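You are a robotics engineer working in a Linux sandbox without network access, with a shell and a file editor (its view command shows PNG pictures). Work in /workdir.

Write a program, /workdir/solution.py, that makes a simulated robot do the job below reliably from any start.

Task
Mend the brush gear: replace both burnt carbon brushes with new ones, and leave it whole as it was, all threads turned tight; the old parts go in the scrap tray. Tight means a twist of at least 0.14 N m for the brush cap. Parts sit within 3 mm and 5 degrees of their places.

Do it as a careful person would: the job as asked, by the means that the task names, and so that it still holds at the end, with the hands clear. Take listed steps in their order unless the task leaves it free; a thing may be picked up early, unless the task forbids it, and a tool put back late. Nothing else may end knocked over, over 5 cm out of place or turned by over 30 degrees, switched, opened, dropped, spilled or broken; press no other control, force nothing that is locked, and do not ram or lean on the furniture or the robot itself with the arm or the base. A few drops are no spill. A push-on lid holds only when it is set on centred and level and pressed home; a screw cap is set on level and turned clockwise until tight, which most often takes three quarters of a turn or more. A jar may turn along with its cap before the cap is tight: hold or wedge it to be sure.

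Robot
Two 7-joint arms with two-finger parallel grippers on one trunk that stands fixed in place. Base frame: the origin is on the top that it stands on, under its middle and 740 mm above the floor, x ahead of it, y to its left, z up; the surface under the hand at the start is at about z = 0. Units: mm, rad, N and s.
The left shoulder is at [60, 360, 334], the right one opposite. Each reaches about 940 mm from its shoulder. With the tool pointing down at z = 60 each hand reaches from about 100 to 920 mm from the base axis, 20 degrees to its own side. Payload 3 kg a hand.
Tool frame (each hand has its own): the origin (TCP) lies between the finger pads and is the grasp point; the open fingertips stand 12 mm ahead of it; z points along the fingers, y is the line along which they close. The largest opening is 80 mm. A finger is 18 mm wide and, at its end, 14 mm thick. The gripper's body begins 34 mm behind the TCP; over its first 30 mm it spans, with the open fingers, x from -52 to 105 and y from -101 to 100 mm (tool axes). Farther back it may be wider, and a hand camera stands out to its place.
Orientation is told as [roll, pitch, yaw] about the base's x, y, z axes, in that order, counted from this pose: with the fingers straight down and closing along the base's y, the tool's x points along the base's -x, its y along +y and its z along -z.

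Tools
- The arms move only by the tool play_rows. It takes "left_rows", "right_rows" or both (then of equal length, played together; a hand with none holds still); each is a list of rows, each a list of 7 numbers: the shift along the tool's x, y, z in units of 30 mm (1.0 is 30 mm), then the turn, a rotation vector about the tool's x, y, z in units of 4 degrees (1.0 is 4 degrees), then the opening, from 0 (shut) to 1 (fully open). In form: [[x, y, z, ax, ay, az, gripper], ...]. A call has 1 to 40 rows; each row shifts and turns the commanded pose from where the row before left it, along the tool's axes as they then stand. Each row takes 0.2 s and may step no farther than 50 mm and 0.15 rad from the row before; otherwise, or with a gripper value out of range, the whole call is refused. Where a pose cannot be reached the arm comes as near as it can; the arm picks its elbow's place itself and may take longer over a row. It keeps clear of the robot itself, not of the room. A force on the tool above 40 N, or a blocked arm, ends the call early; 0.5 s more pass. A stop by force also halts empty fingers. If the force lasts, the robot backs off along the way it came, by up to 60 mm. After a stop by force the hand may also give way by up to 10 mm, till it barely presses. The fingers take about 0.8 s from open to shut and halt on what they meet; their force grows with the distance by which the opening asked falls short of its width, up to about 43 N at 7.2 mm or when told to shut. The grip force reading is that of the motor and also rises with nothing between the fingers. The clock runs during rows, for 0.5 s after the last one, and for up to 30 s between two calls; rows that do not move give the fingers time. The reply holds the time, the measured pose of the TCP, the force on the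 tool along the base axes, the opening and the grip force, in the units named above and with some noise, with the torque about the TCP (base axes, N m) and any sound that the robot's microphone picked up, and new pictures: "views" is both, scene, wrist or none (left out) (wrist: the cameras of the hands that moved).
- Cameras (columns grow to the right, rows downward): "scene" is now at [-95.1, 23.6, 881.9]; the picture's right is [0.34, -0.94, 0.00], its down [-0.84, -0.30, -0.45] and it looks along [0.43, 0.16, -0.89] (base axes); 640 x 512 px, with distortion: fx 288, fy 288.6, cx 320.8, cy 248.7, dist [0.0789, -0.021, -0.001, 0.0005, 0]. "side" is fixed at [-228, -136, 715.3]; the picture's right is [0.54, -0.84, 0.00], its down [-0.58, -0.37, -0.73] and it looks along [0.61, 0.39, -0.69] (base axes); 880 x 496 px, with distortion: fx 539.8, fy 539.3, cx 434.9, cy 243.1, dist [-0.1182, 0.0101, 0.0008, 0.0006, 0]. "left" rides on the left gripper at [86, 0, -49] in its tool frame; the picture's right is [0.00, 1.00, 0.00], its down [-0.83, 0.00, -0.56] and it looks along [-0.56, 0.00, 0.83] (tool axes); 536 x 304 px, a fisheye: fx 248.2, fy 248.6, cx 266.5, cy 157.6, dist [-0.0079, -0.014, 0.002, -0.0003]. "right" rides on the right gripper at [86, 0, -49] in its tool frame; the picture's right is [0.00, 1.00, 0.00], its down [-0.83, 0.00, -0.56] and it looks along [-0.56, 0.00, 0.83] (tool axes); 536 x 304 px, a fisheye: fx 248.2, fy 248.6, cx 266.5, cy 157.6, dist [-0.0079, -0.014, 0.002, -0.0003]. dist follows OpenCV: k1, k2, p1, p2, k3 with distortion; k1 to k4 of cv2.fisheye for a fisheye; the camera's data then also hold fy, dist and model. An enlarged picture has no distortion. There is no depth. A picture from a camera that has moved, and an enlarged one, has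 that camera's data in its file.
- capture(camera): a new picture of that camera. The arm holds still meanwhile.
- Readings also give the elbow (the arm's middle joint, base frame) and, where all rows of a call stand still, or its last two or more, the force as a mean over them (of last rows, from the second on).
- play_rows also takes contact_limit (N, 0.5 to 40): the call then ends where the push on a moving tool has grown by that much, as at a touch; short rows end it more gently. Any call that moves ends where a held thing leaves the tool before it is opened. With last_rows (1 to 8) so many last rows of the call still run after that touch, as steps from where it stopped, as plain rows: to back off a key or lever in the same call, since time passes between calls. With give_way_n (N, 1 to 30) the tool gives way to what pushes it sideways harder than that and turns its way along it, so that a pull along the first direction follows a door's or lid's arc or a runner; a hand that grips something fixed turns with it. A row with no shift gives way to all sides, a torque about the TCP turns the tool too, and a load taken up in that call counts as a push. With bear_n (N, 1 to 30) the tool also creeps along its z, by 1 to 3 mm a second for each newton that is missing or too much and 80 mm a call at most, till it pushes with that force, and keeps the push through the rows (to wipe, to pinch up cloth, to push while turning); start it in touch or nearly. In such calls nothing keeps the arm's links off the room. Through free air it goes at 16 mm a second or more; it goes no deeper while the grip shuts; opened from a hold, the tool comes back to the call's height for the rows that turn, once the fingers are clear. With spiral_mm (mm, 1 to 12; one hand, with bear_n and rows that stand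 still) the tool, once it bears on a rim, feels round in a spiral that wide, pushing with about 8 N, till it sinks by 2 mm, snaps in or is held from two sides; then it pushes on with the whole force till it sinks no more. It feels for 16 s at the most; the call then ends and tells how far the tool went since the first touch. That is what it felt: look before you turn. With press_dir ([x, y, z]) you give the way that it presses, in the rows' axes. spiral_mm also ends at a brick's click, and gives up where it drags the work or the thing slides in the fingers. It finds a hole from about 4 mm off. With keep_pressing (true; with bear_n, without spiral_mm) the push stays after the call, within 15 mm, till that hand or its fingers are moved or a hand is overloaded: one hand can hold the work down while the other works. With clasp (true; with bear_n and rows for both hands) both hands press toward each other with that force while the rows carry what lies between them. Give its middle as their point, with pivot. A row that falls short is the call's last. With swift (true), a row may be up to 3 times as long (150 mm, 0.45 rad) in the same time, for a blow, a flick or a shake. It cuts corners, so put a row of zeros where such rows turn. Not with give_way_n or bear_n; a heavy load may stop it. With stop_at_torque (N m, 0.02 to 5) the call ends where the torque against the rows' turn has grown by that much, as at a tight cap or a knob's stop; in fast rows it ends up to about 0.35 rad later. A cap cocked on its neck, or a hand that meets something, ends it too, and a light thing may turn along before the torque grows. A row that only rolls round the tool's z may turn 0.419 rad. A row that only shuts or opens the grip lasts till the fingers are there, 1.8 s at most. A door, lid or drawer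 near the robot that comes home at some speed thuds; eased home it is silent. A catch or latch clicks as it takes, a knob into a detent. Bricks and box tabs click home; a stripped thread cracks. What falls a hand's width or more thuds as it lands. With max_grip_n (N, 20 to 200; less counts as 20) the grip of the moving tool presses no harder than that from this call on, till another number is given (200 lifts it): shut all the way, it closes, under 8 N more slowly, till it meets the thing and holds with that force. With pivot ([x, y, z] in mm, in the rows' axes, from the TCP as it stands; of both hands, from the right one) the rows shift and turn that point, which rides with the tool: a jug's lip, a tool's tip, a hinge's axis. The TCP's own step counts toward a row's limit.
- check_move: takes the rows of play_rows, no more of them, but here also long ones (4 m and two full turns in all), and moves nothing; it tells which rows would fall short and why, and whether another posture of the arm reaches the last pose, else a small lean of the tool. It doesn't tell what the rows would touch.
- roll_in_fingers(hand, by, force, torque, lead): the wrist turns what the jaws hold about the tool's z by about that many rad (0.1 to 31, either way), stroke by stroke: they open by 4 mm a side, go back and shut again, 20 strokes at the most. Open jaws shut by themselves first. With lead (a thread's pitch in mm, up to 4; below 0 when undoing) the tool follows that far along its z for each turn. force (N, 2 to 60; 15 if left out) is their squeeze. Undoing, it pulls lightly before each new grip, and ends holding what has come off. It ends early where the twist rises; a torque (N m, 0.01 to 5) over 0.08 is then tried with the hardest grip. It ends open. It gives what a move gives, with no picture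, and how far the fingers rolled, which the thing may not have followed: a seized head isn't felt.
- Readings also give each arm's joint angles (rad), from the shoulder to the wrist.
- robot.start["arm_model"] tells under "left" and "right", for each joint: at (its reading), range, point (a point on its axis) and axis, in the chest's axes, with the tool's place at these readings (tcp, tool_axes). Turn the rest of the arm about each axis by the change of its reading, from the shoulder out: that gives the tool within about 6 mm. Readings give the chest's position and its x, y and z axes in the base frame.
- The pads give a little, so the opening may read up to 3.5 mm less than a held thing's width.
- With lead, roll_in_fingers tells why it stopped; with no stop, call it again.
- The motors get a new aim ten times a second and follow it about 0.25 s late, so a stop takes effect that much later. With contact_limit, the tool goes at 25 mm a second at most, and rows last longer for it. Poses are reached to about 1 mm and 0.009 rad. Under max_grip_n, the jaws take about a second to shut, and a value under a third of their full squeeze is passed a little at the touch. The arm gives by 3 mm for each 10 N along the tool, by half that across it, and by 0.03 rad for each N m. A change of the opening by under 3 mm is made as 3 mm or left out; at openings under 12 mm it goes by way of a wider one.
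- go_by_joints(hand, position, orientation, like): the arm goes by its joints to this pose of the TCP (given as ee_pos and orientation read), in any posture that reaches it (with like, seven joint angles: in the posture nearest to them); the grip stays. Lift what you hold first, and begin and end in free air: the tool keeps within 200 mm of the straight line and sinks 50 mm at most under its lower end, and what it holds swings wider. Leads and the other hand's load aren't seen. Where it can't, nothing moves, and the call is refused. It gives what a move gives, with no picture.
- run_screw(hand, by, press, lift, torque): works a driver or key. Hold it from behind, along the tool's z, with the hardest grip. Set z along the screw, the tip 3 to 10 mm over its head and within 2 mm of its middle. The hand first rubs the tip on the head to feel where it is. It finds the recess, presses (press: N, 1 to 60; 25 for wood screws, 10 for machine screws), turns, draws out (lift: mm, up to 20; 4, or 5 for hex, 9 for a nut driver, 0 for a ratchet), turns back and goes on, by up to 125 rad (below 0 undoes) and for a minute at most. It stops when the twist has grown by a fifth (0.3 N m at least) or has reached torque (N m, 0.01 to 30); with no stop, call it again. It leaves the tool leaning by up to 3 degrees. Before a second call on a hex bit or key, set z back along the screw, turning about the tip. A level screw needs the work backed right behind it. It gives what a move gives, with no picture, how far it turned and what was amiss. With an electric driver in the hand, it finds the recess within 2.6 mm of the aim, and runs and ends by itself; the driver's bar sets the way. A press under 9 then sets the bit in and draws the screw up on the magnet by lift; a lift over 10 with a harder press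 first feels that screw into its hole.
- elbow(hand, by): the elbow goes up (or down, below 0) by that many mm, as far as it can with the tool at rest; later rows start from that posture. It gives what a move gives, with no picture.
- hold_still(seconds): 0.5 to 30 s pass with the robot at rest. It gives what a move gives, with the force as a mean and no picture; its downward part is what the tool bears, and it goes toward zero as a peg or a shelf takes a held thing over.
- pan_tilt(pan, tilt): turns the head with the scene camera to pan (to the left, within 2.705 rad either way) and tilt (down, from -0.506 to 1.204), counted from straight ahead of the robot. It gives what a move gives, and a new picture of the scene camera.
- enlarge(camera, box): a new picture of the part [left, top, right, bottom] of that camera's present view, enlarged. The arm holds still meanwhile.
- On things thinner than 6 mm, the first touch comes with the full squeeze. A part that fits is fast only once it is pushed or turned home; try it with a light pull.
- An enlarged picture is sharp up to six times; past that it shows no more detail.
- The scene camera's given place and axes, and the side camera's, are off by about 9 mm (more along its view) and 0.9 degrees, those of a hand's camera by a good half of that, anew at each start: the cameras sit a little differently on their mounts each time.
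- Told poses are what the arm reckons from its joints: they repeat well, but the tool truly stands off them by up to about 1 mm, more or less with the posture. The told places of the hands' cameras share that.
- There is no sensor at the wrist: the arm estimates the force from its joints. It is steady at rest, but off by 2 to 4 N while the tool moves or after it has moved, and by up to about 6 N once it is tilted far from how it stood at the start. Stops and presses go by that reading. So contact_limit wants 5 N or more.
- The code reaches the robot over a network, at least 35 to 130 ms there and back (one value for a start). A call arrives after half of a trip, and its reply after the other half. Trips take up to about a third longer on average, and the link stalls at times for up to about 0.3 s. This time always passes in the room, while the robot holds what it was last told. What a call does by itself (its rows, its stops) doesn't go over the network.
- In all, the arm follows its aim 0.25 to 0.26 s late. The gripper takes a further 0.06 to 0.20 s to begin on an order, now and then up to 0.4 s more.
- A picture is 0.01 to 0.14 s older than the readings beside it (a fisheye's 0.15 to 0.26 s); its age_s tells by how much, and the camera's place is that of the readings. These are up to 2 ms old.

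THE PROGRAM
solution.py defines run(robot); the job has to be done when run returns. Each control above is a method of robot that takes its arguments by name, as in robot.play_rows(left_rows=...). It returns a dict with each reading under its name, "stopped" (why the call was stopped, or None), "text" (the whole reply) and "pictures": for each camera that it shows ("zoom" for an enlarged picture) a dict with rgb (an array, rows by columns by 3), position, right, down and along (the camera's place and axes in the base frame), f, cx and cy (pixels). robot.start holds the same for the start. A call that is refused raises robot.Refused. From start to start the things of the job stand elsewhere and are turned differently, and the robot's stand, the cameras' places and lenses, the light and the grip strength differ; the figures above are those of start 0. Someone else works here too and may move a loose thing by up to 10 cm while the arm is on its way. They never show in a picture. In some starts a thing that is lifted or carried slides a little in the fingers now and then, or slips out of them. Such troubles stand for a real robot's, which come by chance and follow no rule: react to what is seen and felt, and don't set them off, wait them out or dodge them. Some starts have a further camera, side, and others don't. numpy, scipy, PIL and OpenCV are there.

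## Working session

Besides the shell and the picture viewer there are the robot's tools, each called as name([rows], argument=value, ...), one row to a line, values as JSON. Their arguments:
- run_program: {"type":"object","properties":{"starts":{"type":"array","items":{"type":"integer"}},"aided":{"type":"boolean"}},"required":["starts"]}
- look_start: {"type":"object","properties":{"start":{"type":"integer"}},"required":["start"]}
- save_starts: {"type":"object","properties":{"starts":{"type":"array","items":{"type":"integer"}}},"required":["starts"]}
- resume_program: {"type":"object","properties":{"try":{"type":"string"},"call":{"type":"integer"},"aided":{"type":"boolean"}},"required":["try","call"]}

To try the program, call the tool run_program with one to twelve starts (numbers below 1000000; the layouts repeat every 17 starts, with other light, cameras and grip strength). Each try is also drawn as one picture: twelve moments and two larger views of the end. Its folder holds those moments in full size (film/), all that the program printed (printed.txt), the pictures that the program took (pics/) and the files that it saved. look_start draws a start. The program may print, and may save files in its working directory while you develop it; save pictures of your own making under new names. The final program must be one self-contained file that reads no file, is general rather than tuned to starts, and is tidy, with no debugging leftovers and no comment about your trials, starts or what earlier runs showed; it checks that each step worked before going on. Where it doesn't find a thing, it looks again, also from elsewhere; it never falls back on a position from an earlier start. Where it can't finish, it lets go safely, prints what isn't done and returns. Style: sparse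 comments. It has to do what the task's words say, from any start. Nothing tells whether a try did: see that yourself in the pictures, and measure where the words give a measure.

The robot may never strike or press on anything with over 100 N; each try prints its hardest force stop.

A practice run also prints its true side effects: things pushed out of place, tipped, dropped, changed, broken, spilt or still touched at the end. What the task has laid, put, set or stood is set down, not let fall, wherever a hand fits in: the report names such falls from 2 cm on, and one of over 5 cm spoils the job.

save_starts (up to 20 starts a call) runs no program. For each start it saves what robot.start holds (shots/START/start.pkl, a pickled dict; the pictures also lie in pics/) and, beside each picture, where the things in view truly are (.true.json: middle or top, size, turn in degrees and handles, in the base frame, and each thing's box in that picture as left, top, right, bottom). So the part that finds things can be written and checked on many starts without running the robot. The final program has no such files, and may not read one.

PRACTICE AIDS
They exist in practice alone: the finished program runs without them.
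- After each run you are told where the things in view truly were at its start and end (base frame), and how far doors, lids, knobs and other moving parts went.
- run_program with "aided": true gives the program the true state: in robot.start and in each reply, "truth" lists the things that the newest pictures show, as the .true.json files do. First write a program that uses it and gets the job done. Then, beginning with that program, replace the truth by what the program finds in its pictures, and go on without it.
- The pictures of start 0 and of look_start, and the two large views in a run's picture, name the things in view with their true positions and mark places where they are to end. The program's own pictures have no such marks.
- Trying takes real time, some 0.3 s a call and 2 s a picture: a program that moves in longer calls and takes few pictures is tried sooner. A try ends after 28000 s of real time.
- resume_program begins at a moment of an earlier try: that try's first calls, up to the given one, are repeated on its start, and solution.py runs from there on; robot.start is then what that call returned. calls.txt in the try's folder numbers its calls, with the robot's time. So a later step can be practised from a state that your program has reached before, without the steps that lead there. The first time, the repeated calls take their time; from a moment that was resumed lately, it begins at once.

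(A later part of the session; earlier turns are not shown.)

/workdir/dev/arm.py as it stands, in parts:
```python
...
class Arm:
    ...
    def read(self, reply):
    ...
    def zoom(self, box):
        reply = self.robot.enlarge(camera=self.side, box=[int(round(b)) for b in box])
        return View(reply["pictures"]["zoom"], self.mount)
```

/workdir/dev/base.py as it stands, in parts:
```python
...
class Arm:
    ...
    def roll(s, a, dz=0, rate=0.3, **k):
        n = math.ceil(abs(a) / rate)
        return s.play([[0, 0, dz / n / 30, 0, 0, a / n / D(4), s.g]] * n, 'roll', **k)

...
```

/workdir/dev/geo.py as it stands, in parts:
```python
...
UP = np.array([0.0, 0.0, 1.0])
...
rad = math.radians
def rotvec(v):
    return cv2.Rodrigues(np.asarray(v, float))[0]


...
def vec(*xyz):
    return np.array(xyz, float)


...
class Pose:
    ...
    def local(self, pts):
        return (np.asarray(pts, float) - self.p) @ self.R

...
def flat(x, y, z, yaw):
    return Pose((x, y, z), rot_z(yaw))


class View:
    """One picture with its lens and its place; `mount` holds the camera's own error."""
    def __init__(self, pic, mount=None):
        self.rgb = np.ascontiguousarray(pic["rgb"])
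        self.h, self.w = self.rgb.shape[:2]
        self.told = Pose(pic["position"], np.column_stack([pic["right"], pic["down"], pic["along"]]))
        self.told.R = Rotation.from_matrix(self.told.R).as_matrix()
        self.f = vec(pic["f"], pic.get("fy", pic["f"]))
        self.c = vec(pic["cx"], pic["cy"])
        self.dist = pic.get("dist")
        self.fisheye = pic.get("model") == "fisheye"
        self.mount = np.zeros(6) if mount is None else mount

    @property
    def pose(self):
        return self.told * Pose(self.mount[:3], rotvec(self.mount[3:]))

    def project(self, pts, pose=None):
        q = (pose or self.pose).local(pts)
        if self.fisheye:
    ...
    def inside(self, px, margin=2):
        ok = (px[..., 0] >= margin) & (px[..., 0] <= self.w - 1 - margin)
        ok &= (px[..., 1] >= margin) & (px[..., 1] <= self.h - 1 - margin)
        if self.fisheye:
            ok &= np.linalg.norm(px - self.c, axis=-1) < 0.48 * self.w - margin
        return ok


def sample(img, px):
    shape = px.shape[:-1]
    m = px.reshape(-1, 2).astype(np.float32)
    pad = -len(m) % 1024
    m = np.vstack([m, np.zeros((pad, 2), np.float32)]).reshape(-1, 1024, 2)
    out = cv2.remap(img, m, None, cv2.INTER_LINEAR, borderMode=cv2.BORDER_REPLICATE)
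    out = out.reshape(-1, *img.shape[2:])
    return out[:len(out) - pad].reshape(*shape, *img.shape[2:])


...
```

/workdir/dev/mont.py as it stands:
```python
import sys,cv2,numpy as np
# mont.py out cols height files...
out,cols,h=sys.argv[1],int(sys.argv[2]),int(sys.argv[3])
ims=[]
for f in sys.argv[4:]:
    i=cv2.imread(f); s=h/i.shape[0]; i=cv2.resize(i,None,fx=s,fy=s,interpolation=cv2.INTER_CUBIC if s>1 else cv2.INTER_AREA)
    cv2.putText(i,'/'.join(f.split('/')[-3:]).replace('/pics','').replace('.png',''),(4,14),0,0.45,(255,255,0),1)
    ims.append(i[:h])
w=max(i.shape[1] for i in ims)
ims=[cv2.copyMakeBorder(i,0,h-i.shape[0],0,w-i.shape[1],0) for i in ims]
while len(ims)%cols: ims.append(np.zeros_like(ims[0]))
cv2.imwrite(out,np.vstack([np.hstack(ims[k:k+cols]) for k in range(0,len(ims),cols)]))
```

run_program(starts=[0,1,3,8,12,14,15,16], aided=true)

```text
start 0: the program ran to its end; ended at 82 s after 60 calls; force stops 0; side effects: none; picture: runs/013_start0/film.png
truly, at the start (base frame, mm): new carbon brush middle [179.0, 134.0, 23.0], turned -106.0 degrees; new carbon brush middle [239.0, 246.0, 23.0], turned 113.0 degrees; brush guard middle [290.0, 64.0, 104.0], turned -135.0 degrees; scrap top [456.0, 192.0, 4.0], turned 151.0 degrees; leaflet middle [568.0, -24.0, 133.0], turned -127.0 degrees; yellow coil middle [523.0, 460.0, 12.0], turned -116.0 degrees; blue coil middle [590.0, 392.0, 12.0], turned -139.0 degrees; blue coil middle [590.0, 534.0, 12.0], turned -150.0 degrees; hand nut middle [633.0, 315.0, 8.0], turned -135.0 degrees; scrap tray middle [456.0, 192.0, 15.0], turned 151.0 degrees; red coil middle [654.0, 463.0, 12.0], turned -155.0 degrees; connection board middle [721.0, 368.0, 9.0], turned -135.0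 degrees
truly, at the end (base frame, mm): new carbon brush middle [179.0, 134.0, 23.0], turned -106.0 degrees; new carbon brush middle [239.0, 246.0, 23.0], turned 113.0 degrees; brush cap middle [265.0, 39.0, 94.0], turned -135.0 degrees; brush guard middle [290.0, 64.0, 104.0], turned -135.0 degrees; scrap top [456.0, 192.0, 4.0], turned 151.0 degrees; scrap tray middle [456.0, 192.0, 15.0], turned 151.0 degrees; leaflet middle [568.0, -24.0, 133.0], turned -127.0 degrees
f[ -1.3   7.  -10.3] tq[-0.17  0.17 -0.08] 
   T brush guard [290.0, 64.0, 104.0] -135.0 0
  t48.8 n1 p[293.4  64.8 173.4] y45.0 w13.4 f[-0.4  1.3 -0.5] tq[-0.28  0.2  -0.06]  heard: pop
  t49.7 n1 p[291.4  65.8 169. ] y45.0 w13.4 f[-0.4  1.6  0.8] tq[-0.28  0.24  0.19] 
  t50.5 n1 p[291.4  64.4 141.2] y45.0 w13.4 f[-0.9  1.1  0.3] tq[-0.16  0.17  0.19] 
  t52.8 n8 p[290.9  64.3 136.1] y45.0 w13.4 f[0.  2.  0.9] tq[-0.19  0.29 -0.02] {'bear_n': 4}
   T brush guard [292.0, 64.0, 112.0] -135.0 1
  t55.0 n8 p[290.3  64.6 129.6] y45.0 w13.4 f[-4.9 -5.  15.6] tq[-0.5   0.43 -0.22] {'bear_n': 15}
   T brush guard [291.0, 65.0, 105.0] -135.0 1
  t57.3 n8 p[289.3  63.5 128.6] y45.0 w13.4 f[-11.3 -13.5  29.3] tq[-0.27  0.21  0.06] {'bear_n': 30} heard: snap
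   T brush guard [290.0, 64.0, 104.0] -135.0 0
  t58.9 n5 p[289.2  63.4 128.6] y45.0 w13.4 f[-6.2 -5.   8.5] tq[-0.13  0.28  0.06] 
  t60.6 n5 p[289.2  63.4 128.6] y45.0 w13.4 f[-5.5 -1.5 -5.7] tq[0.01 0.17 0.04] 
   T brush guard [290.0, 64.0, 104.0] -135.0 0
  t61.5 n1 p[290.6  66.3 172.6] y45.0 w13.4 f[ 0.9  3.1 -3. ] tq[-0.26  0.36 -0.16]  heard: pop
  t62.3 n1 p[289.3  65.5 169.6] y45.0 w13.4 f[ 0.4  2.4 -0.8] tq[-0.29  0.32 -0.1 ] 
  t63.2 n1 p[288.5  64.8 141.3] y45.0 w13.4 f[-0.4  3.6  1.1] tq[-0.35  0.11  0.07] 
  t65.4 n8 p[288.7  65.1 137.2] y45.0 w13.4 f[0.1 3.7 1.2] tq[-0.17  0.24  0.08] {'bear_n': 4}
   T brush guard [289.0, 65.0, 113.0] -135.0 0
  t67.7 n8 p[289.   64.6 129.7] y45.0 w13.4 f[ 1.  -4.2 13.3] tq[-0.14  0.21  0.21] {'bear_n': 15}
   T brush guard [290.0, 64.0, 105.0] -135.0 0
  t69.9 n8 p[289.5  63.7 128.8] y45.0 w13.4 f[ -2.7 -12.9  29. ] tq[-0.37  0.4   0.05] {'bear_n': 30} heard: snap
   T brush guard [290.0, 64.0, 104.0] -135.0 0
  t71.5 n5 p[289.5  63.6 128.8] y45.0 w13.4 f[ 1.6 -5.8  9.5] tq[-0.22  0.23  0.05] 
  t73.2 n5 p[289.5  63.6 128.8] y45.0 w13.4 f[ 0.8  0.1 -5. ] tq[-0.12  0.13  0.01] 
   T brush guard [290.0, 64.0, 104.0] -135.0 0
  t74.1 n1 p[289.4  65.  143.9] y45.0 w13.4 f[-0.3  2.7 -1.4] tq[-0.37  0.05 -0.05]  heard: pop
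  t74.9 n1 p[290.6  63.3 141.5] y45.0 w13.4 f[-0.8  1.8  0.1] tq[-0.17  0.04  0.09] 
  t78.0 n12 p[289.4  63.5 129. ] y45.0 w13.4 f[-9.5 -7.7 23.4] tq[-0.48  0.34 -0.05] {'bear_n': 25} heard: snap
  t79.6 n1 p[289.3  63.5 129. ] y45.0 w40.3 f[-0.6  1.  -0.2] tq[-0.38  0.22 -0.14] 
  t80.7 n2 p[290.8  63.  199.1] y45.0 w40.3 f[-1.8  1.1  0.1] tq[-0.34  0.13 -0.05] 
  t81.7 n1 p[289.6  64.  209. ] y45.0 w40.3 f[-0.9  1.1 -0.2] tq[-0.25  0.11 -0.25]

start 1: the program ran to its end; ended at 21 s after 20 calls; force stops 0; side effects: none; picture: runs/013_start1/film.png
truly, at the start (base frame, mm): new carbon brush middle [231.0, 426.0, 23.0], turned 59.0 degrees; new carbon brush middle [340.0, 293.0, 23.0], turned 44.0 degrees; brush guard middle [325.0, 99.0, 104.0], turned -135.0 degrees; scrap top [487.0, 224.0, 4.0], turned -30.0 degrees; leaflet middle [639.0, 59.0, 133.0], turned -130.0 degrees; yellow coil middle [559.0, 495.0, 12.0], turned -116.0 degrees; blue coil middle [626.0, 569.0, 12.0], turned -150.0 degrees; scrap tray middle [487.0, 224.0, 15.0], turned -30.0 degrees; blue coil middle [626.0, 428.0, 12.0], turned -139.0 degrees; red coil middle [689.0, 499.0, 12.0], turned -155.0 degrees
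truly, at the end (base frame, mm): new carbon brush middle [231.0, 426.0, 23.0], turned 59.0 degrees; new carbon brush middle [340.0, 293.0, 23.0], turned 44.0 degrees; brush guard middle [325.0, 99.0, 104.0], turned -135.0 degrees; scrap top [487.0, 224.0, 4.0], turned -30.0 degrees; scrap tray middle [487.0, 224.0, 15.0], turned -30.0 degrees; leaflet middle [639.0, 59.0, 133.0], turned -130.0 degrees
left True every row is in reach
[-5.0, 275.0, 641.9] [-1.545, -0.442, -0.869, 1.96, -0.335, 1.48, 0.283]
-30 80 320 -80 [-0.  -0.1 -0.6] [ 0.49 -2.79 -2.13]
-50 0 230 0 [-0.3 -0.5  0.8] [ 1.42 -1.41  3.6 ]
0 -50 250 90 [0.7 0.6 0.3] [1.41 4.25 3.81]
40 0 230 180 [-0.9 -0.1 -0.9] [-1.42  1.41  7.19]

start 3: the program ran to its end; ended at 21 s after 20 calls; force stops 0; side effects: none; picture: runs/013_start3/film.png
truly, at the start (base frame, mm): new carbon brush middle [94.0, 56.0, 23.0], turned -133.0 degrees; new carbon brush middle [189.0, 81.0, 23.0], turned 163.0 degrees; brush guard middle [219.0, -7.0, 104.0], turned -135.0 degrees; scrap top [369.0, 123.0, 4.0], turned 135.0 degrees; leaflet middle [510.0, -24.0, 133.0], turned -135.0 degrees; blue coil middle [520.0, 322.0, 12.0], turned -139.0 degrees; hand nut middle [562.0, 244.0, 8.0], turned -135.0 degrees; red coil middle [583.0, 392.0, 12.0], turned -155.0 degrees; connection board middle [651.0, 297.0, 9.0], turned -135.0 degrees; yellow coil middle [453.0, 389.0, 12.0], turned -116.0 degrees; blue coil middle [520.0, 463.0, 12.0], turned -150.0 degrees; scrap tray middle [369.0, 123.0, 15.0], turned 135.0 degrees
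truly, at the end (base frame, mm): new carbon brush middle [94.0, 56.0, 23.0], turned -133.0 degrees; new carbon brush middle [189.0, 81.0, 23.0], turned 163.0 degrees; brush guard middle [219.0, -7.0, 104.0], turned -135.0 degrees; scrap top [369.0, 123.0, 4.0], turned 135.0 degrees; scrap tray middle [369.0, 123.0, 15.0], turned 135.0 degrees; leaflet middle [510.0, -24.0, 133.0], turned -135.0 degrees; hand nut middle [562.0, 244.0, 8.0], turned -135.0 degrees
left True every row is in reach
[-53.0, 234.0, 614.0] [-1.265, -0.641, -1.011, 1.939, -0.532, 1.578, 0.447]
-30 80 320 -80 [-0.6  0.1  0.5] [ 3.28 -2.29 -0.13]
-50 0 230 0 [ 0.8 -0.   0.1] [0.  0.  1.6]
0 -50 250 90 [-0.9 -0.1  0.1] [-0.    2.83  1.81]
40 0 230 180 [ 0.3 -0.2  0.1] [-2.12  4.95  1.19]

start 8: the program ran to its end; ended at 20 s after 20 calls; force stops 0; side effects: none; picture: runs/013_start8/film.png
truly, at the start (base frame, mm): new carbon brush middle [394.0, 89.0, 31.0], turned 41.0 degrees; new carbon brush middle [156.0, 149.0, 23.0], turned 9.0 degrees; brush guard middle [290.0, 64.0, 104.0], turned -135.0 degrees; scrap top [503.0, 215.0, 4.0], turned -91.0 degrees; leaflet middle [559.0, -50.0, 133.0], turned -136.0 degrees; yellow coil middle [523.0, 460.0, 12.0], turned -116.0 degrees; blue coil middle [590.0, 392.0, 12.0], turned -139.0 degrees; scrap tray middle [503.0, 215.0, 15.0], turned -91.0 degrees; hand nut middle [633.0, 315.0, 8.0], turned -135.0 degrees; blue coil middle [590.0, 534.0, 12.0], turned -150.0 degrees; red coil middle [654.0, 463.0, 12.0], turned -155.0 degrees
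truly, at the end (base frame, mm): new carbon brush middle [394.0, 89.0, 31.0], turned 41.0 degrees; new carbon brush middle [156.0, 149.0, 23.0], turned 9.0 degrees; brush guard middle [290.0, 64.0, 104.0], turned -135.0 degrees; scrap top [503.0, 215.0, 4.0], turned -91.0 degrees; leaflet middle [559.0, -50.0, 133.0], turned -136.0 degrees; scrap tray middle [503.0, 215.0, 15.0], turned -91.0 degrees
left True every row is in reach
[-53.0, 235.2, 614.0] [-1.262, -0.641, -1.011, 1.941, -0.532, 1.574, 0.44]
-30 80 320 -80 [-0.  -0.6 -0.5] [-1.15 -1.64 -3.13]
-50 0 230 0 [-0.  -0.  -0.1] [0.69 6.37 6.59]
0 -50 250 90 [0.4 0.4 0.6] [0.7  3.54 1.81]
40 0 230 180 [0.1 0.2 0.3] [-4.24  1.41  3.2 ]

start 12: the program ran to its end; ended at 21 s after 20 calls; force stops 0; side effects: none; picture: runs/013_start12/film.png
truly, at the start (base frame, mm): new carbon brush middle [296.0, 248.0, 23.0], turned 165.0 degrees; new carbon brush middle [406.0, 158.0, 6.0], turned 85.0 degrees; brush guard middle [290.0, 64.0, 104.0], turned -135.0 degrees; scrap top [484.0, 214.0, 4.0], turned -146.0 degrees; leaflet middle [561.0, -9.0, 133.0], turned -127.0 degrees; yellow coil middle [523.0, 460.0, 12.0], turned -116.0 degrees; blue coil middle [590.0, 392.0, 12.0], turned -139.0 degrees; blue coil middle [590.0, 534.0, 12.0], turned -150.0 degrees; red coil middle [654.0, 463.0, 12.0], turned -155.0 degrees; hand nut middle [633.0, 315.0, 8.0], turned -135.0 degrees; scrap tray middle [484.0, 214.0, 15.0], turned -146.0 degrees; connection board middle [721.0, 368.0, 9.0], turned -135.0 degrees
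truly, at the end (base frame, mm): new carbon brush middle [296.0, 248.0, 23.0], turned 165.0 degrees; new carbon brush middle [406.0, 158.0, 6.0], turned 85.0 degrees; brush guard middle [290.0, 64.0, 104.0], turned -135.0 degrees; scrap top [484.0, 214.0, 4.0], turned -146.0 degrees; leaflet middle [561.0, -9.0, 133.0], turned -127.0 degrees; scrap tray middle [484.0, 214.0, 15.0], turned -146.0 degrees
left True every row is in reach
[-33.0, 250.1, 626.9] [-1.363, -0.555, -0.974, 1.948, -0.45, 1.532, 0.377]
-30 80 320 -80 [ 0.1 -0.1 -0.7] [-5.33 -2.36 -5.14]
-50 0 230 0 [-0.2 -0.2  0.9] [ 1.43 -4.24  6.6 ]
0 -50 250 90 [0.5 0.1 0.3] [-0.01  2.83  3.81]
40 0 230 180 [-0.3  0.  -0.7] [-3.54 -3.54  0.19]

start 14: the program ran to its end; ended at 21 s after 20 calls; force stops 0; side effects: none; picture: runs/013_start14/film.png
truly, at the start (base frame, mm): new carbon brush middle [399.0, 200.0, 6.0], turned -172.0 degrees; new carbon brush middle [164.0, 131.0, 23.0], turned 95.0 degrees; brush guard middle [290.0, 64.0, 104.0], turned -135.0 degrees; scrap top [495.0, 240.0, 4.0], turned -128.0 degrees; leaflet middle [612.0, 7.0, 133.0], turned -143.0 degrees; yellow coil middle [523.0, 460.0, 12.0], turned -116.0 degrees; blue coil middle [590.0, 392.0, 12.0], turned -139.0 degrees; blue coil middle [590.0, 534.0, 12.0], turned -150.0 degrees; red coil middle [654.0, 463.0, 12.0], turned -155.0 degrees; scrap tray middle [495.0, 240.0, 15.0], turned -128.0 degrees; hand nut middle [633.0, 315.0, 8.0], turned -135.0 degrees
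truly, at the end (base frame, mm): new carbon brush middle [399.0, 200.0, 6.0], turned -172.0 degrees; new carbon brush middle [164.0, 131.0, 23.0], turned 95.0 degrees; brush guard middle [290.0, 64.0, 104.0], turned -135.0 degrees; scrap top [495.0, 240.0, 4.0], turned -128.0 degrees; scrap tray middle [495.0, 240.0, 15.0], turned -128.0 degrees; leaflet middle [612.0, 7.0, 133.0], turned -143.0 degrees; hand nut middle [633.0, 315.0, 8.0], turned -135.0 degrees
left True every row is in reach
[-29.0, 252.9, 629.8] [-1.388, -0.538, -0.962, 1.951, -0.431, 1.522, 0.363]
-30 80 320 -80 [-0.3  0.7  0.2] [-2.88 -4.09 -7.13]
-50 0 230 0 [ 0.9 -0.6  0.6] [0.71 0.71 3.6 ]
0 -50 250 90 [-0.3 -0.2 -0.8] [1.41 1.42 4.81]
40 0 230 180 [0.1 1.  0.4] [-0.7  -4.95  3.19]

start 15: the program ran to its end; ended at 20 s after 20 calls; force stops 0; side effects: none; picture: runs/013_start15/film.png
truly, at the start (base frame, mm): new carbon brush middle [382.0, -24.0, 23.0], turned -84.0 degrees; new carbon brush middle [241.0, 256.0, 23.0], turned 0.0 degrees; brush guard middle [290.0, 64.0, 104.0], turned -135.0 degrees; scrap top [490.0, 194.0, 4.0], turned -147.0 degrees; leaflet middle [556.0, -63.0, 133.0], turned -142.0 degrees; yellow coil middle [523.0, 460.0, 12.0], turned -116.0 degrees; blue coil middle [590.0, 392.0, 12.0], turned -139.0 degrees; blue coil middle [590.0, 534.0, 12.0], turned -150.0 degrees; red coil middle [654.0, 463.0, 12.0], turned -155.0 degrees; hand nut middle [633.0, 315.0, 8.0], turned -135.0 degrees; scrap tray middle [490.0, 194.0, 15.0], turned -147.0 degrees; connection board middle [721.0, 368.0, 9.0], turned -135.0 degrees
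truly, at the end (base frame, mm): new carbon brush middle [382.0, -24.0, 23.0], turned -84.0 degrees; new carbon brush middle [241.0, 256.0, 23.0], turned 0.0 degrees; brush guard middle [290.0, 64.0, 104.0], turned -135.0 degrees; scrap top [490.0, 194.0, 4.0], turned -147.0 degrees; scrap tray middle [490.0, 194.0, 15.0], turned -147.0 degrees; leaflet middle [556.0, -63.0, 133.0], turned -142.0 degrees
left True every row is in reach
[-29.1, 252.9, 629.0] [-1.382, -0.539, -0.962, 1.95, -0.433, 1.529, 0.367]
-30 80 320 -80 [-0.7  0.3 -0.2] [-4.61 -6.54 -5.13]
-50 0 230 0 [ 1.3 -0.6  0.7] [ 2.83 -0.   -0.4 ]
0 -50 250 90 [-0.7 -0.1 -0.3] [-0.    2.83  0.81]
40 0 230 180 [0.4 0.8 0.8] [-4.95  2.12  2.2 ]

start 16: the program ran to its end; ended at 22 s after 20 calls; force stops 0; side effects: none; picture: runs/013_start16/film.png
truly, at the start (base frame, mm): new carbon brush middle [154.0, 131.0, 23.0], turned -133.0 degrees; new carbon brush middle [326.0, -24.0, 23.0], turned 0.0 degrees; brush guard middle [290.0, 64.0, 104.0], turned -135.0 degrees; scrap top [487.0, 162.0, 4.0], turned -129.0 degrees; leaflet middle [539.0, -44.0, 133.0], turned -135.0 degrees; yellow coil middle [523.0, 460.0, 12.0], turned -116.0 degrees; blue coil middle [590.0, 392.0, 12.0], turned -139.0 degrees; hand nut middle [633.0, 315.0, 8.0], turned -135.0 degrees; blue coil middle [590.0, 534.0, 12.0], turned -150.0 degrees; red coil middle [654.0, 463.0, 12.0], turned -155.0 degrees; scrap tray middle [487.0, 162.0, 15.0], turned -129.0 degrees; connection board middle [721.0, 368.0, 9.0], turned -135.0 degrees
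truly, at the end (base frame, mm): new carbon brush middle [154.0, 131.0, 23.0], turned -133.0 degrees; new carbon brush middle [326.0, -24.0, 23.0], turned 0.0 degrees; brush guard middle [290.0, 64.0, 104.0], turned -135.0 degrees; scrap top [487.0, 162.0, 4.0], turned -129.0 degrees; scrap tray middle [487.0, 162.0, 15.0], turned -129.0 degrees; leaflet middle [539.0, -44.0, 133.0], turned -135.0 degrees; hand nut middle [633.0, 315.0, 8.0], turned -135.0 degrees
left True every row is in reach
[-36.9, 246.0, 624.1] [-1.34, -0.574, -0.979, 1.948, -0.471, 1.543, 0.396]
-30 80 320 -80 [ 0.5 -0.1 -0.1] [-3.6   0.08 -0.14]
-50 0 230 0 [ 0.7  0.4 -0.5] [0.  0.  5.6]
0 -50 250 90 [-0.3  0.4  0.5] [ 3.54 -3.53  1.81]
40 0 230 180 [-1.3 -0.2 -0.3] [-2.83 -2.83 -1.81]
```

```bash
cd /workdir; ls runs/013_start0/pics | grep png | tr '\n' ' '; P=runs/013_start0/pics; python dev/mont.py tmp/m.png 4 480 $(ls $P/*_zoom.png) $(ls $P/*_scene.png | tail -2) $(ls runs/013_start1/pics/*zoom.png | head -1) runs/013_start1/pics/$(ls runs/013_start1/pics | grep right.png | sed -n 4p)
```

```text
000_left.png 000_right.png 000_scene.png 000_side.png 004_zoom.png 008_right.png 009_zoom.png 013_right.png 014_zoom.png 017_right.png 018_zoom.png 022_right.png 023_zoom.png 024_scene.png 025_scene.png 028_zoom.png 031_zoom.png 035_zoom.png 072_right.png 
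```

View /workdir/tmp/m.png

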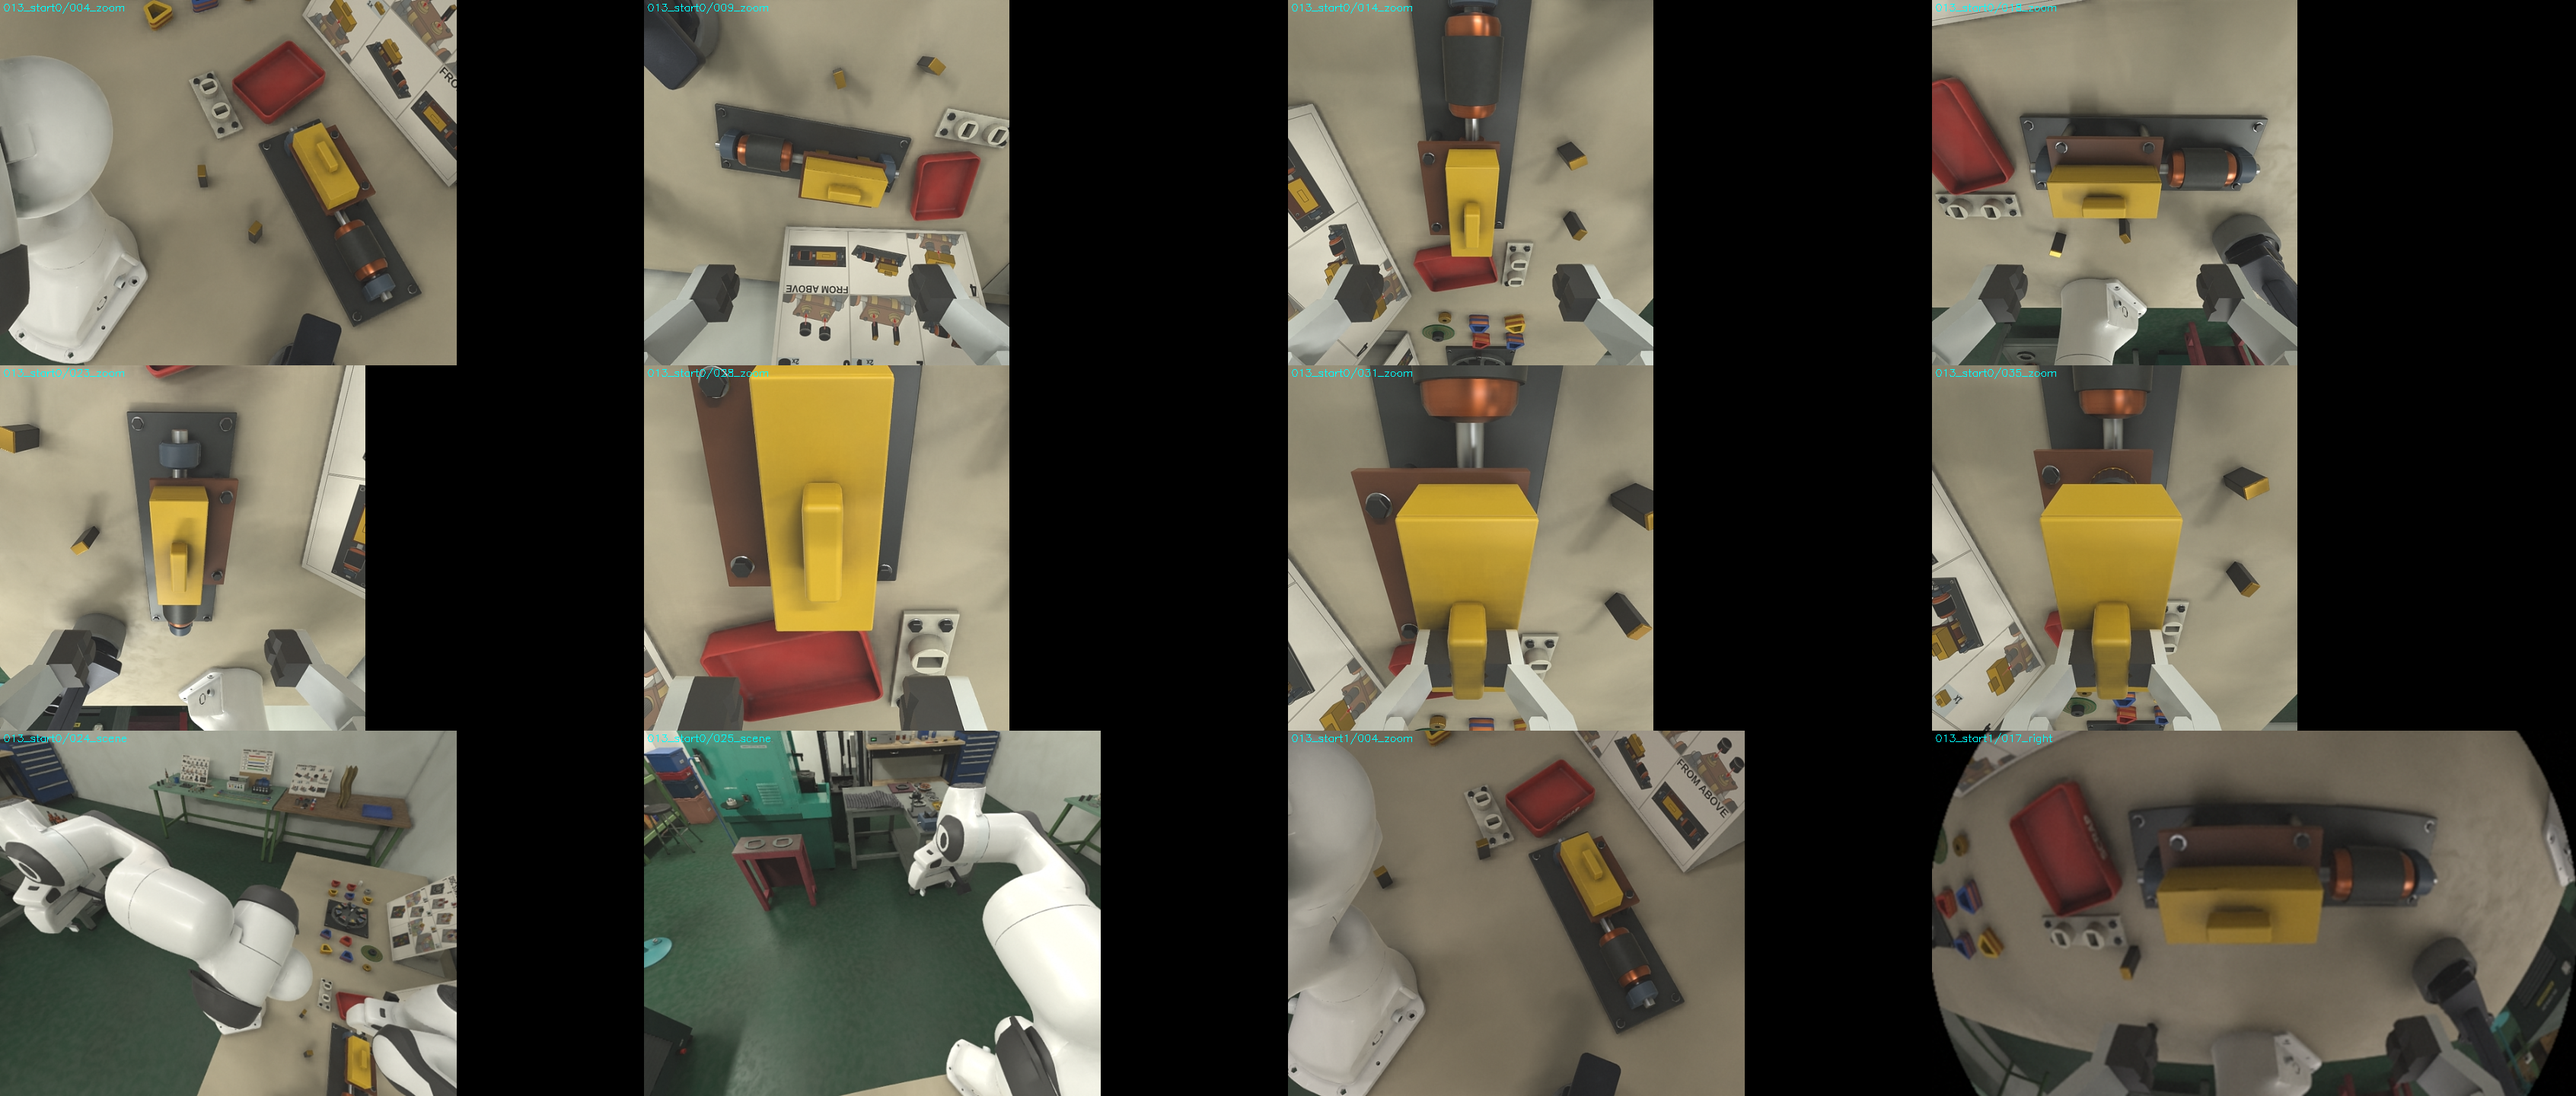

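```bash
cd /workdir; cat > dev/fit.py <<'E'


class Prism:
    """A convex upright solid with points along its edges; `edges` names those that a picture shows."""

    def __init__(self, corners, z0, z1, edges="top side foot", step=3.0):
        a = np.column_stack([corners, np.zeros(len(corners))])
        b = np.roll(a, -1, 0)
        length = np.linalg.norm(b - a, axis=1)
        along = (b - a) / length[:, None]
        out = np.cross(along, UP)
        self.normals = np.vstack([out, UP, -UP])
        self.offsets = np.r_[(out * a).sum(1), z1, -z0]
        self.corners = np.vstack([a + z0 * UP, a + z1 * UP])
        smooth = len(a) > 8
        marks = []
        for i in range(len(a)):
            for t in spread(length[i], step):
                if "top" in edges:
                    marks.append([a[i] + t * along[i] + z1 * UP, along[i], UP, out[i], 0 * UP])
                if "foot" in edges:
                    marks.append([a[i] + t * along[i] + z0 * UP, along[i], out[i], out[i], 0 * UP])
            if "side" in edges:
                marks += [[a[i] + (z0 + t) * UP, UP, out[i - 1], out[i], smooth * UP] for t in spread(z1 - z0, step)]
        self.marks = np.array(marks).reshape(-1, 5, 3)

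    def hides(self, pts, eye):
        room = self.offsets - 0.4 - pts @ self.normals.T
        rate = (eye - pts) @ self.normals.T
        t = room / np.where(np.abs(rate) < 1e-9, 1e-9, rate)
        return np.where(rate < 0, t, 0).max(1) < np.where(rate >= 0, t, 1).min(1)


def spread(length, step):
    count = max(1, round(length / step))
    return (np.arange(count) + 0.5) * length / count


def block(x0, x1, y0, y1, z0, z1, *more):
    return Prism([(x0, y0), (x1, y0), (x1, y1), (x0, y1)], z0, z1, *more)


def drum(x, radius, z0, z1, *more):
    a = np.radians(np.arange(0, 360, 7.5))
    return Prism(np.column_stack([x + radius * np.cos(a), radius * np.sin(a)]), z0, z1, *more)


def facing(marks, eye):
    ray = eye - marks[:, 0]
    one, two = (ray * marks[:, 2]).sum(-1) > 0, (ray * marks[:, 3]).sum(-1) > 0
    return np.where(marks[:, 4, 2] > 0, one ^ two, one | two)


def outline(view, shape, pose):
    """The edge points of a shape that a view shows: points, pixels, normals and pixels per mm."""
    eye = pose.local(view.pose.p)
    marks = np.vstack([part.marks for part in shape])
    marks = marks[facing(marks, eye)]
    for part in shape:
        marks = marks[~part.hides(marks[:, 0], eye)]
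    px = view.project(pose(marks[:, 0]))
    way = view.project(pose(marks[:, 0] + 0.2 * marks[:, 1])) - px
    normal = way[:, ::-1] * [1, -1] / (np.linalg.norm(way, axis=1, keepdims=True) + 1e-9)
    scale = view.f[0] / np.linalg.norm(marks[:, 0] - eye, axis=1)
    ok = view.shows(px)
    return marks[ok, 0], px[ok], normal[ok], scale[ok]


def edge_strength(view, px, normal):
    """Relative change of colour across the given normals."""
    slope = sample(view.slope, px)
    across = slope[..., :3] * normal[..., :1] + slope[..., 3:] * normal[..., 1:]
    return np.linalg.norm(across, axis=-1)


def find_edges(view, px, normal, span):
    steps = np.linspace(-1, 1, 25)
    way = normal[:, None] * (span[:, None] * steps)[..., None]
    side = normal[:, None, ::-1] * [1, -1]
    strength = np.mean([edge_strength(view, px[:, None] + way + k * side, normal[:, None]) for k in (-1.5, 0, 1.5)], 0)
    peak = (strength[:, 1:-1] >= strength[:, :-2]) & (strength[:, 1:-1] > strength[:, 2:])
    best = (np.sqrt(strength[:, 1:-1]) * peak * np.exp(-0.7 * steps[1:-1] ** 2)).argmax(1) + 1
    a, b, c = (strength[np.arange(len(px)), best + k] for k in (-1, 0, 1))
    at = steps[best] + np.clip(0.5 * (a - c) / np.minimum(a - 2 * b + c, -1e-9), -0.5, 0.5) * (steps[1] - steps[0])
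    return px + normal * (at * span)[:, None], np.clip(b / (4 * view.grain) - 0.5, 0, 1) * peak.any(1)


def nudged(pose, change):
    return Pose(pose.p + change[:3], rotvec(change[3:]) @ pose.R)


ON_TABLE = vec(30, 30, 0, 0, 0, 0.5)
FREE = vec(10, 10, 10, 0.15, 0.15, 0.15)


def fit(views, shape, pose, freedom=ON_TABLE, span=3.0, mount=None):
    """Moves a shape's edges onto those in the views; returns its pose and the share that matches."""
    prior = np.r_[freedom, vec(6, 6, 6, 0.012, 0.012, 0.012) * (mount is not None)]
    free = np.flatnonzero(prior)
    x = np.r_[np.zeros(6), np.zeros(6) if mount is None else mount]
    share = 0.0
    for reach in span * vec(1, 1, 0.7, 0.5, 0.35, 0.25, 0.2):
        found = []
        for view in views:
            pts, px, normal, scale = outline(view, shape, nudged(pose, x[:6]))
            if len(pts) > 3:
                wide = np.maximum(reach * scale, 2.5)
                found.append((view, pts, normal, wide, *find_edges(view, px, normal, wide)))
        if not found:
            return pose, 0.0

        def misses(x):
            at = nudged(pose, x[:6])
            own = Pose(x[6:9], rotvec(x[9:]))
            return np.concatenate([((v.project(at(pts), None if mount is None else v.told * own) - to) * n).sum(1)
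                                   for v, pts, n, _, to, _ in found])

        wide, trust = (np.concatenate([f[k] for f in found]) for k in (3, 5))
        miss = misses(x)
        slope = np.column_stack([(misses(x + 1e-3 * prior * (np.arange(12) == k)) - miss) * 1e3 for k in free])
        move = np.zeros(len(free))
        for _ in range(5):
            left = miss + slope @ move
            weight = trust / (1 + (left / (0.3 * wide)) ** 2) ** 2 / wide ** 2
            move = -np.linalg.solve(slope.T @ (slope * weight[:, None]) + np.eye(len(free)),
                                    slope.T @ (weight * miss) + x[free] / prior[free])
        x[free] += move * prior[free]
        if mount is not None:
            mount[:] = x[6:]
        share = np.mean(trust * (np.abs(left) < 0.5 * wide))
    return nudged(pose, x[:6]), share
E
python - <<'E'
import re
s=open('/workdir/dev/geo.py').read()
s=s.replace('''        self.mount = np.zeros(6) if mount is None else mount

''','''        self.mount = np.zeros(6) if mount is None else mount
        self.clear = np.ones((self.h, self.w), np.float32)
        self.soft = cv2.GaussianBlur(self.rgb.astype(np.float32), (0, 0), 0.9)
        level = cv2.GaussianBlur(self.soft.mean(-1), (0, 0), 3)[..., None] + 0.2 * np.median(self.soft)
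        self.slope = np.dstack([np.gradient(self.soft, axis=1), np.gradient(self.soft, axis=0)]) / level
        self.grain = max(0.006, np.percentile(np.linalg.norm(self.slope[..., :3], axis=-1)[self.soft.max(-1) > 12], 45))

''')
s=s.replace('''        return ok


def sample''','''        return ok

    def shows(self, px, margin=3):
        return self.inside(px, margin) & (sample(self.clear, px) > 0.99)

    def cover(self, pts, grow=3):
        hull = cv2.convexHull(self.project(pts).astype(np.int32))
        cv2.fillConvexPoly(self.clear, hull, 0)
        cv2.polylines(self.clear, [hull], True, 0, 2 * grow)


def sample''')
s=s.replace('''    pad = -len(m) % 1024
''','''    pad = 1024 - len(m) % 1024
''')
s=s.replace('''    out = cv2.remap(img, m, None, cv2.INTER_LINEAR, borderMode=cv2.BORDER_REPLICATE)
''','''    out = cv2.remap(img, m, None, cv2.INTER_LINEAR, borderMode=cv2.BORDER_REPLICATE)
''')
open('/workdir/dev/geo.py','w').write(s)
E
cat > dev/off.py <<'E'
# offline helpers
import json, glob, os, re, sys, time
import numpy as np, cv2
for f in os.environ.get('PARTS','geo coarse fit').split():
    exec(open(f'/workdir/dev/{f}.py').read())
np.set_printoptions(suppress=True, precision=2, linewidth=200)
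def load(png, mount=None):
    d=json.load(open(png[:-4]+'.json')); d['rgb']=cv2.imread(png)[...,::-1]
    return View(d, mount)
def draw(view, shape, pose, img=None, k=2, col=(0,255,0)):
    if img is None: img=cv2.resize(view.rgb[...,::-1],None,fx=k,fy=k,interpolation=cv2.INTER_CUBIC)
    pts,px,n,s=outline(view,shape,pose)
    for p in px: cv2.circle(img,tuple(((p+0.5)*k*16-8).astype(int)),16,col,-1,cv2.LINE_AA,4)
    return img
def tile(ims,cols,out='/workdir/tmp/m.png'):
    h=max(i.shape[0] for i in ims); w=max(i.shape[1] for i in ims)
    ims=[cv2.copyMakeBorder(i,0,h-i.shape[0],0,w-i.shape[1],0) for i in ims]
    while len(ims)%cols: ims.append(np.zeros_like(ims[0]))
    cv2.imwrite(out,np.vstack([np.hstack(ims[k:k+cols]) for k in range(0,len(ims),cols)]))
GC={1:(325.3,99),2:(325.3,99),4:(325.3,99),9:(325.3,99),5:(254.6,28.3),3:(219.2,-7.1)}
def gear_true(s): return flat(*GC.get(s%17,(290,63.6)),0,rad(45))
E
cat > dev/t2.py <<'E'
exec(open('/workdir/dev/off.py').read())
GEAR=[block(-58.5,58.5,-23.5,23.5,74,118),block(-20,20,-7,7,118,134,''),block(-62,62,-58,26,68,74,'top'),block(-225,112,-65,55,0,8,'top'),block(-205,-62,-30,30,10,68,''),block(62,105,-22,22,8,62,'')]
m=np.zeros(6)
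vs=[load(p,m) for p in sorted(glob.glob('runs/013_start0/pics/*zoom.png'))[1:5]]
G=gear_true(0)
G2,sh=fit(vs,GEAR[:2],G,np.zeros(6),8,m)
print(m*[1,1,1,1000,1000,1000],sh,[v.grain for v in vs])
tile([draw(v,GEAR,G2) for v in vs],2)
E
python dev/t2.py
```

```text
[ 2.14  5.31 -4.39 14.6   0.81 -1.74] 0.7322891044887931 [0.006, 0.006, 0.006, 0.006]
```

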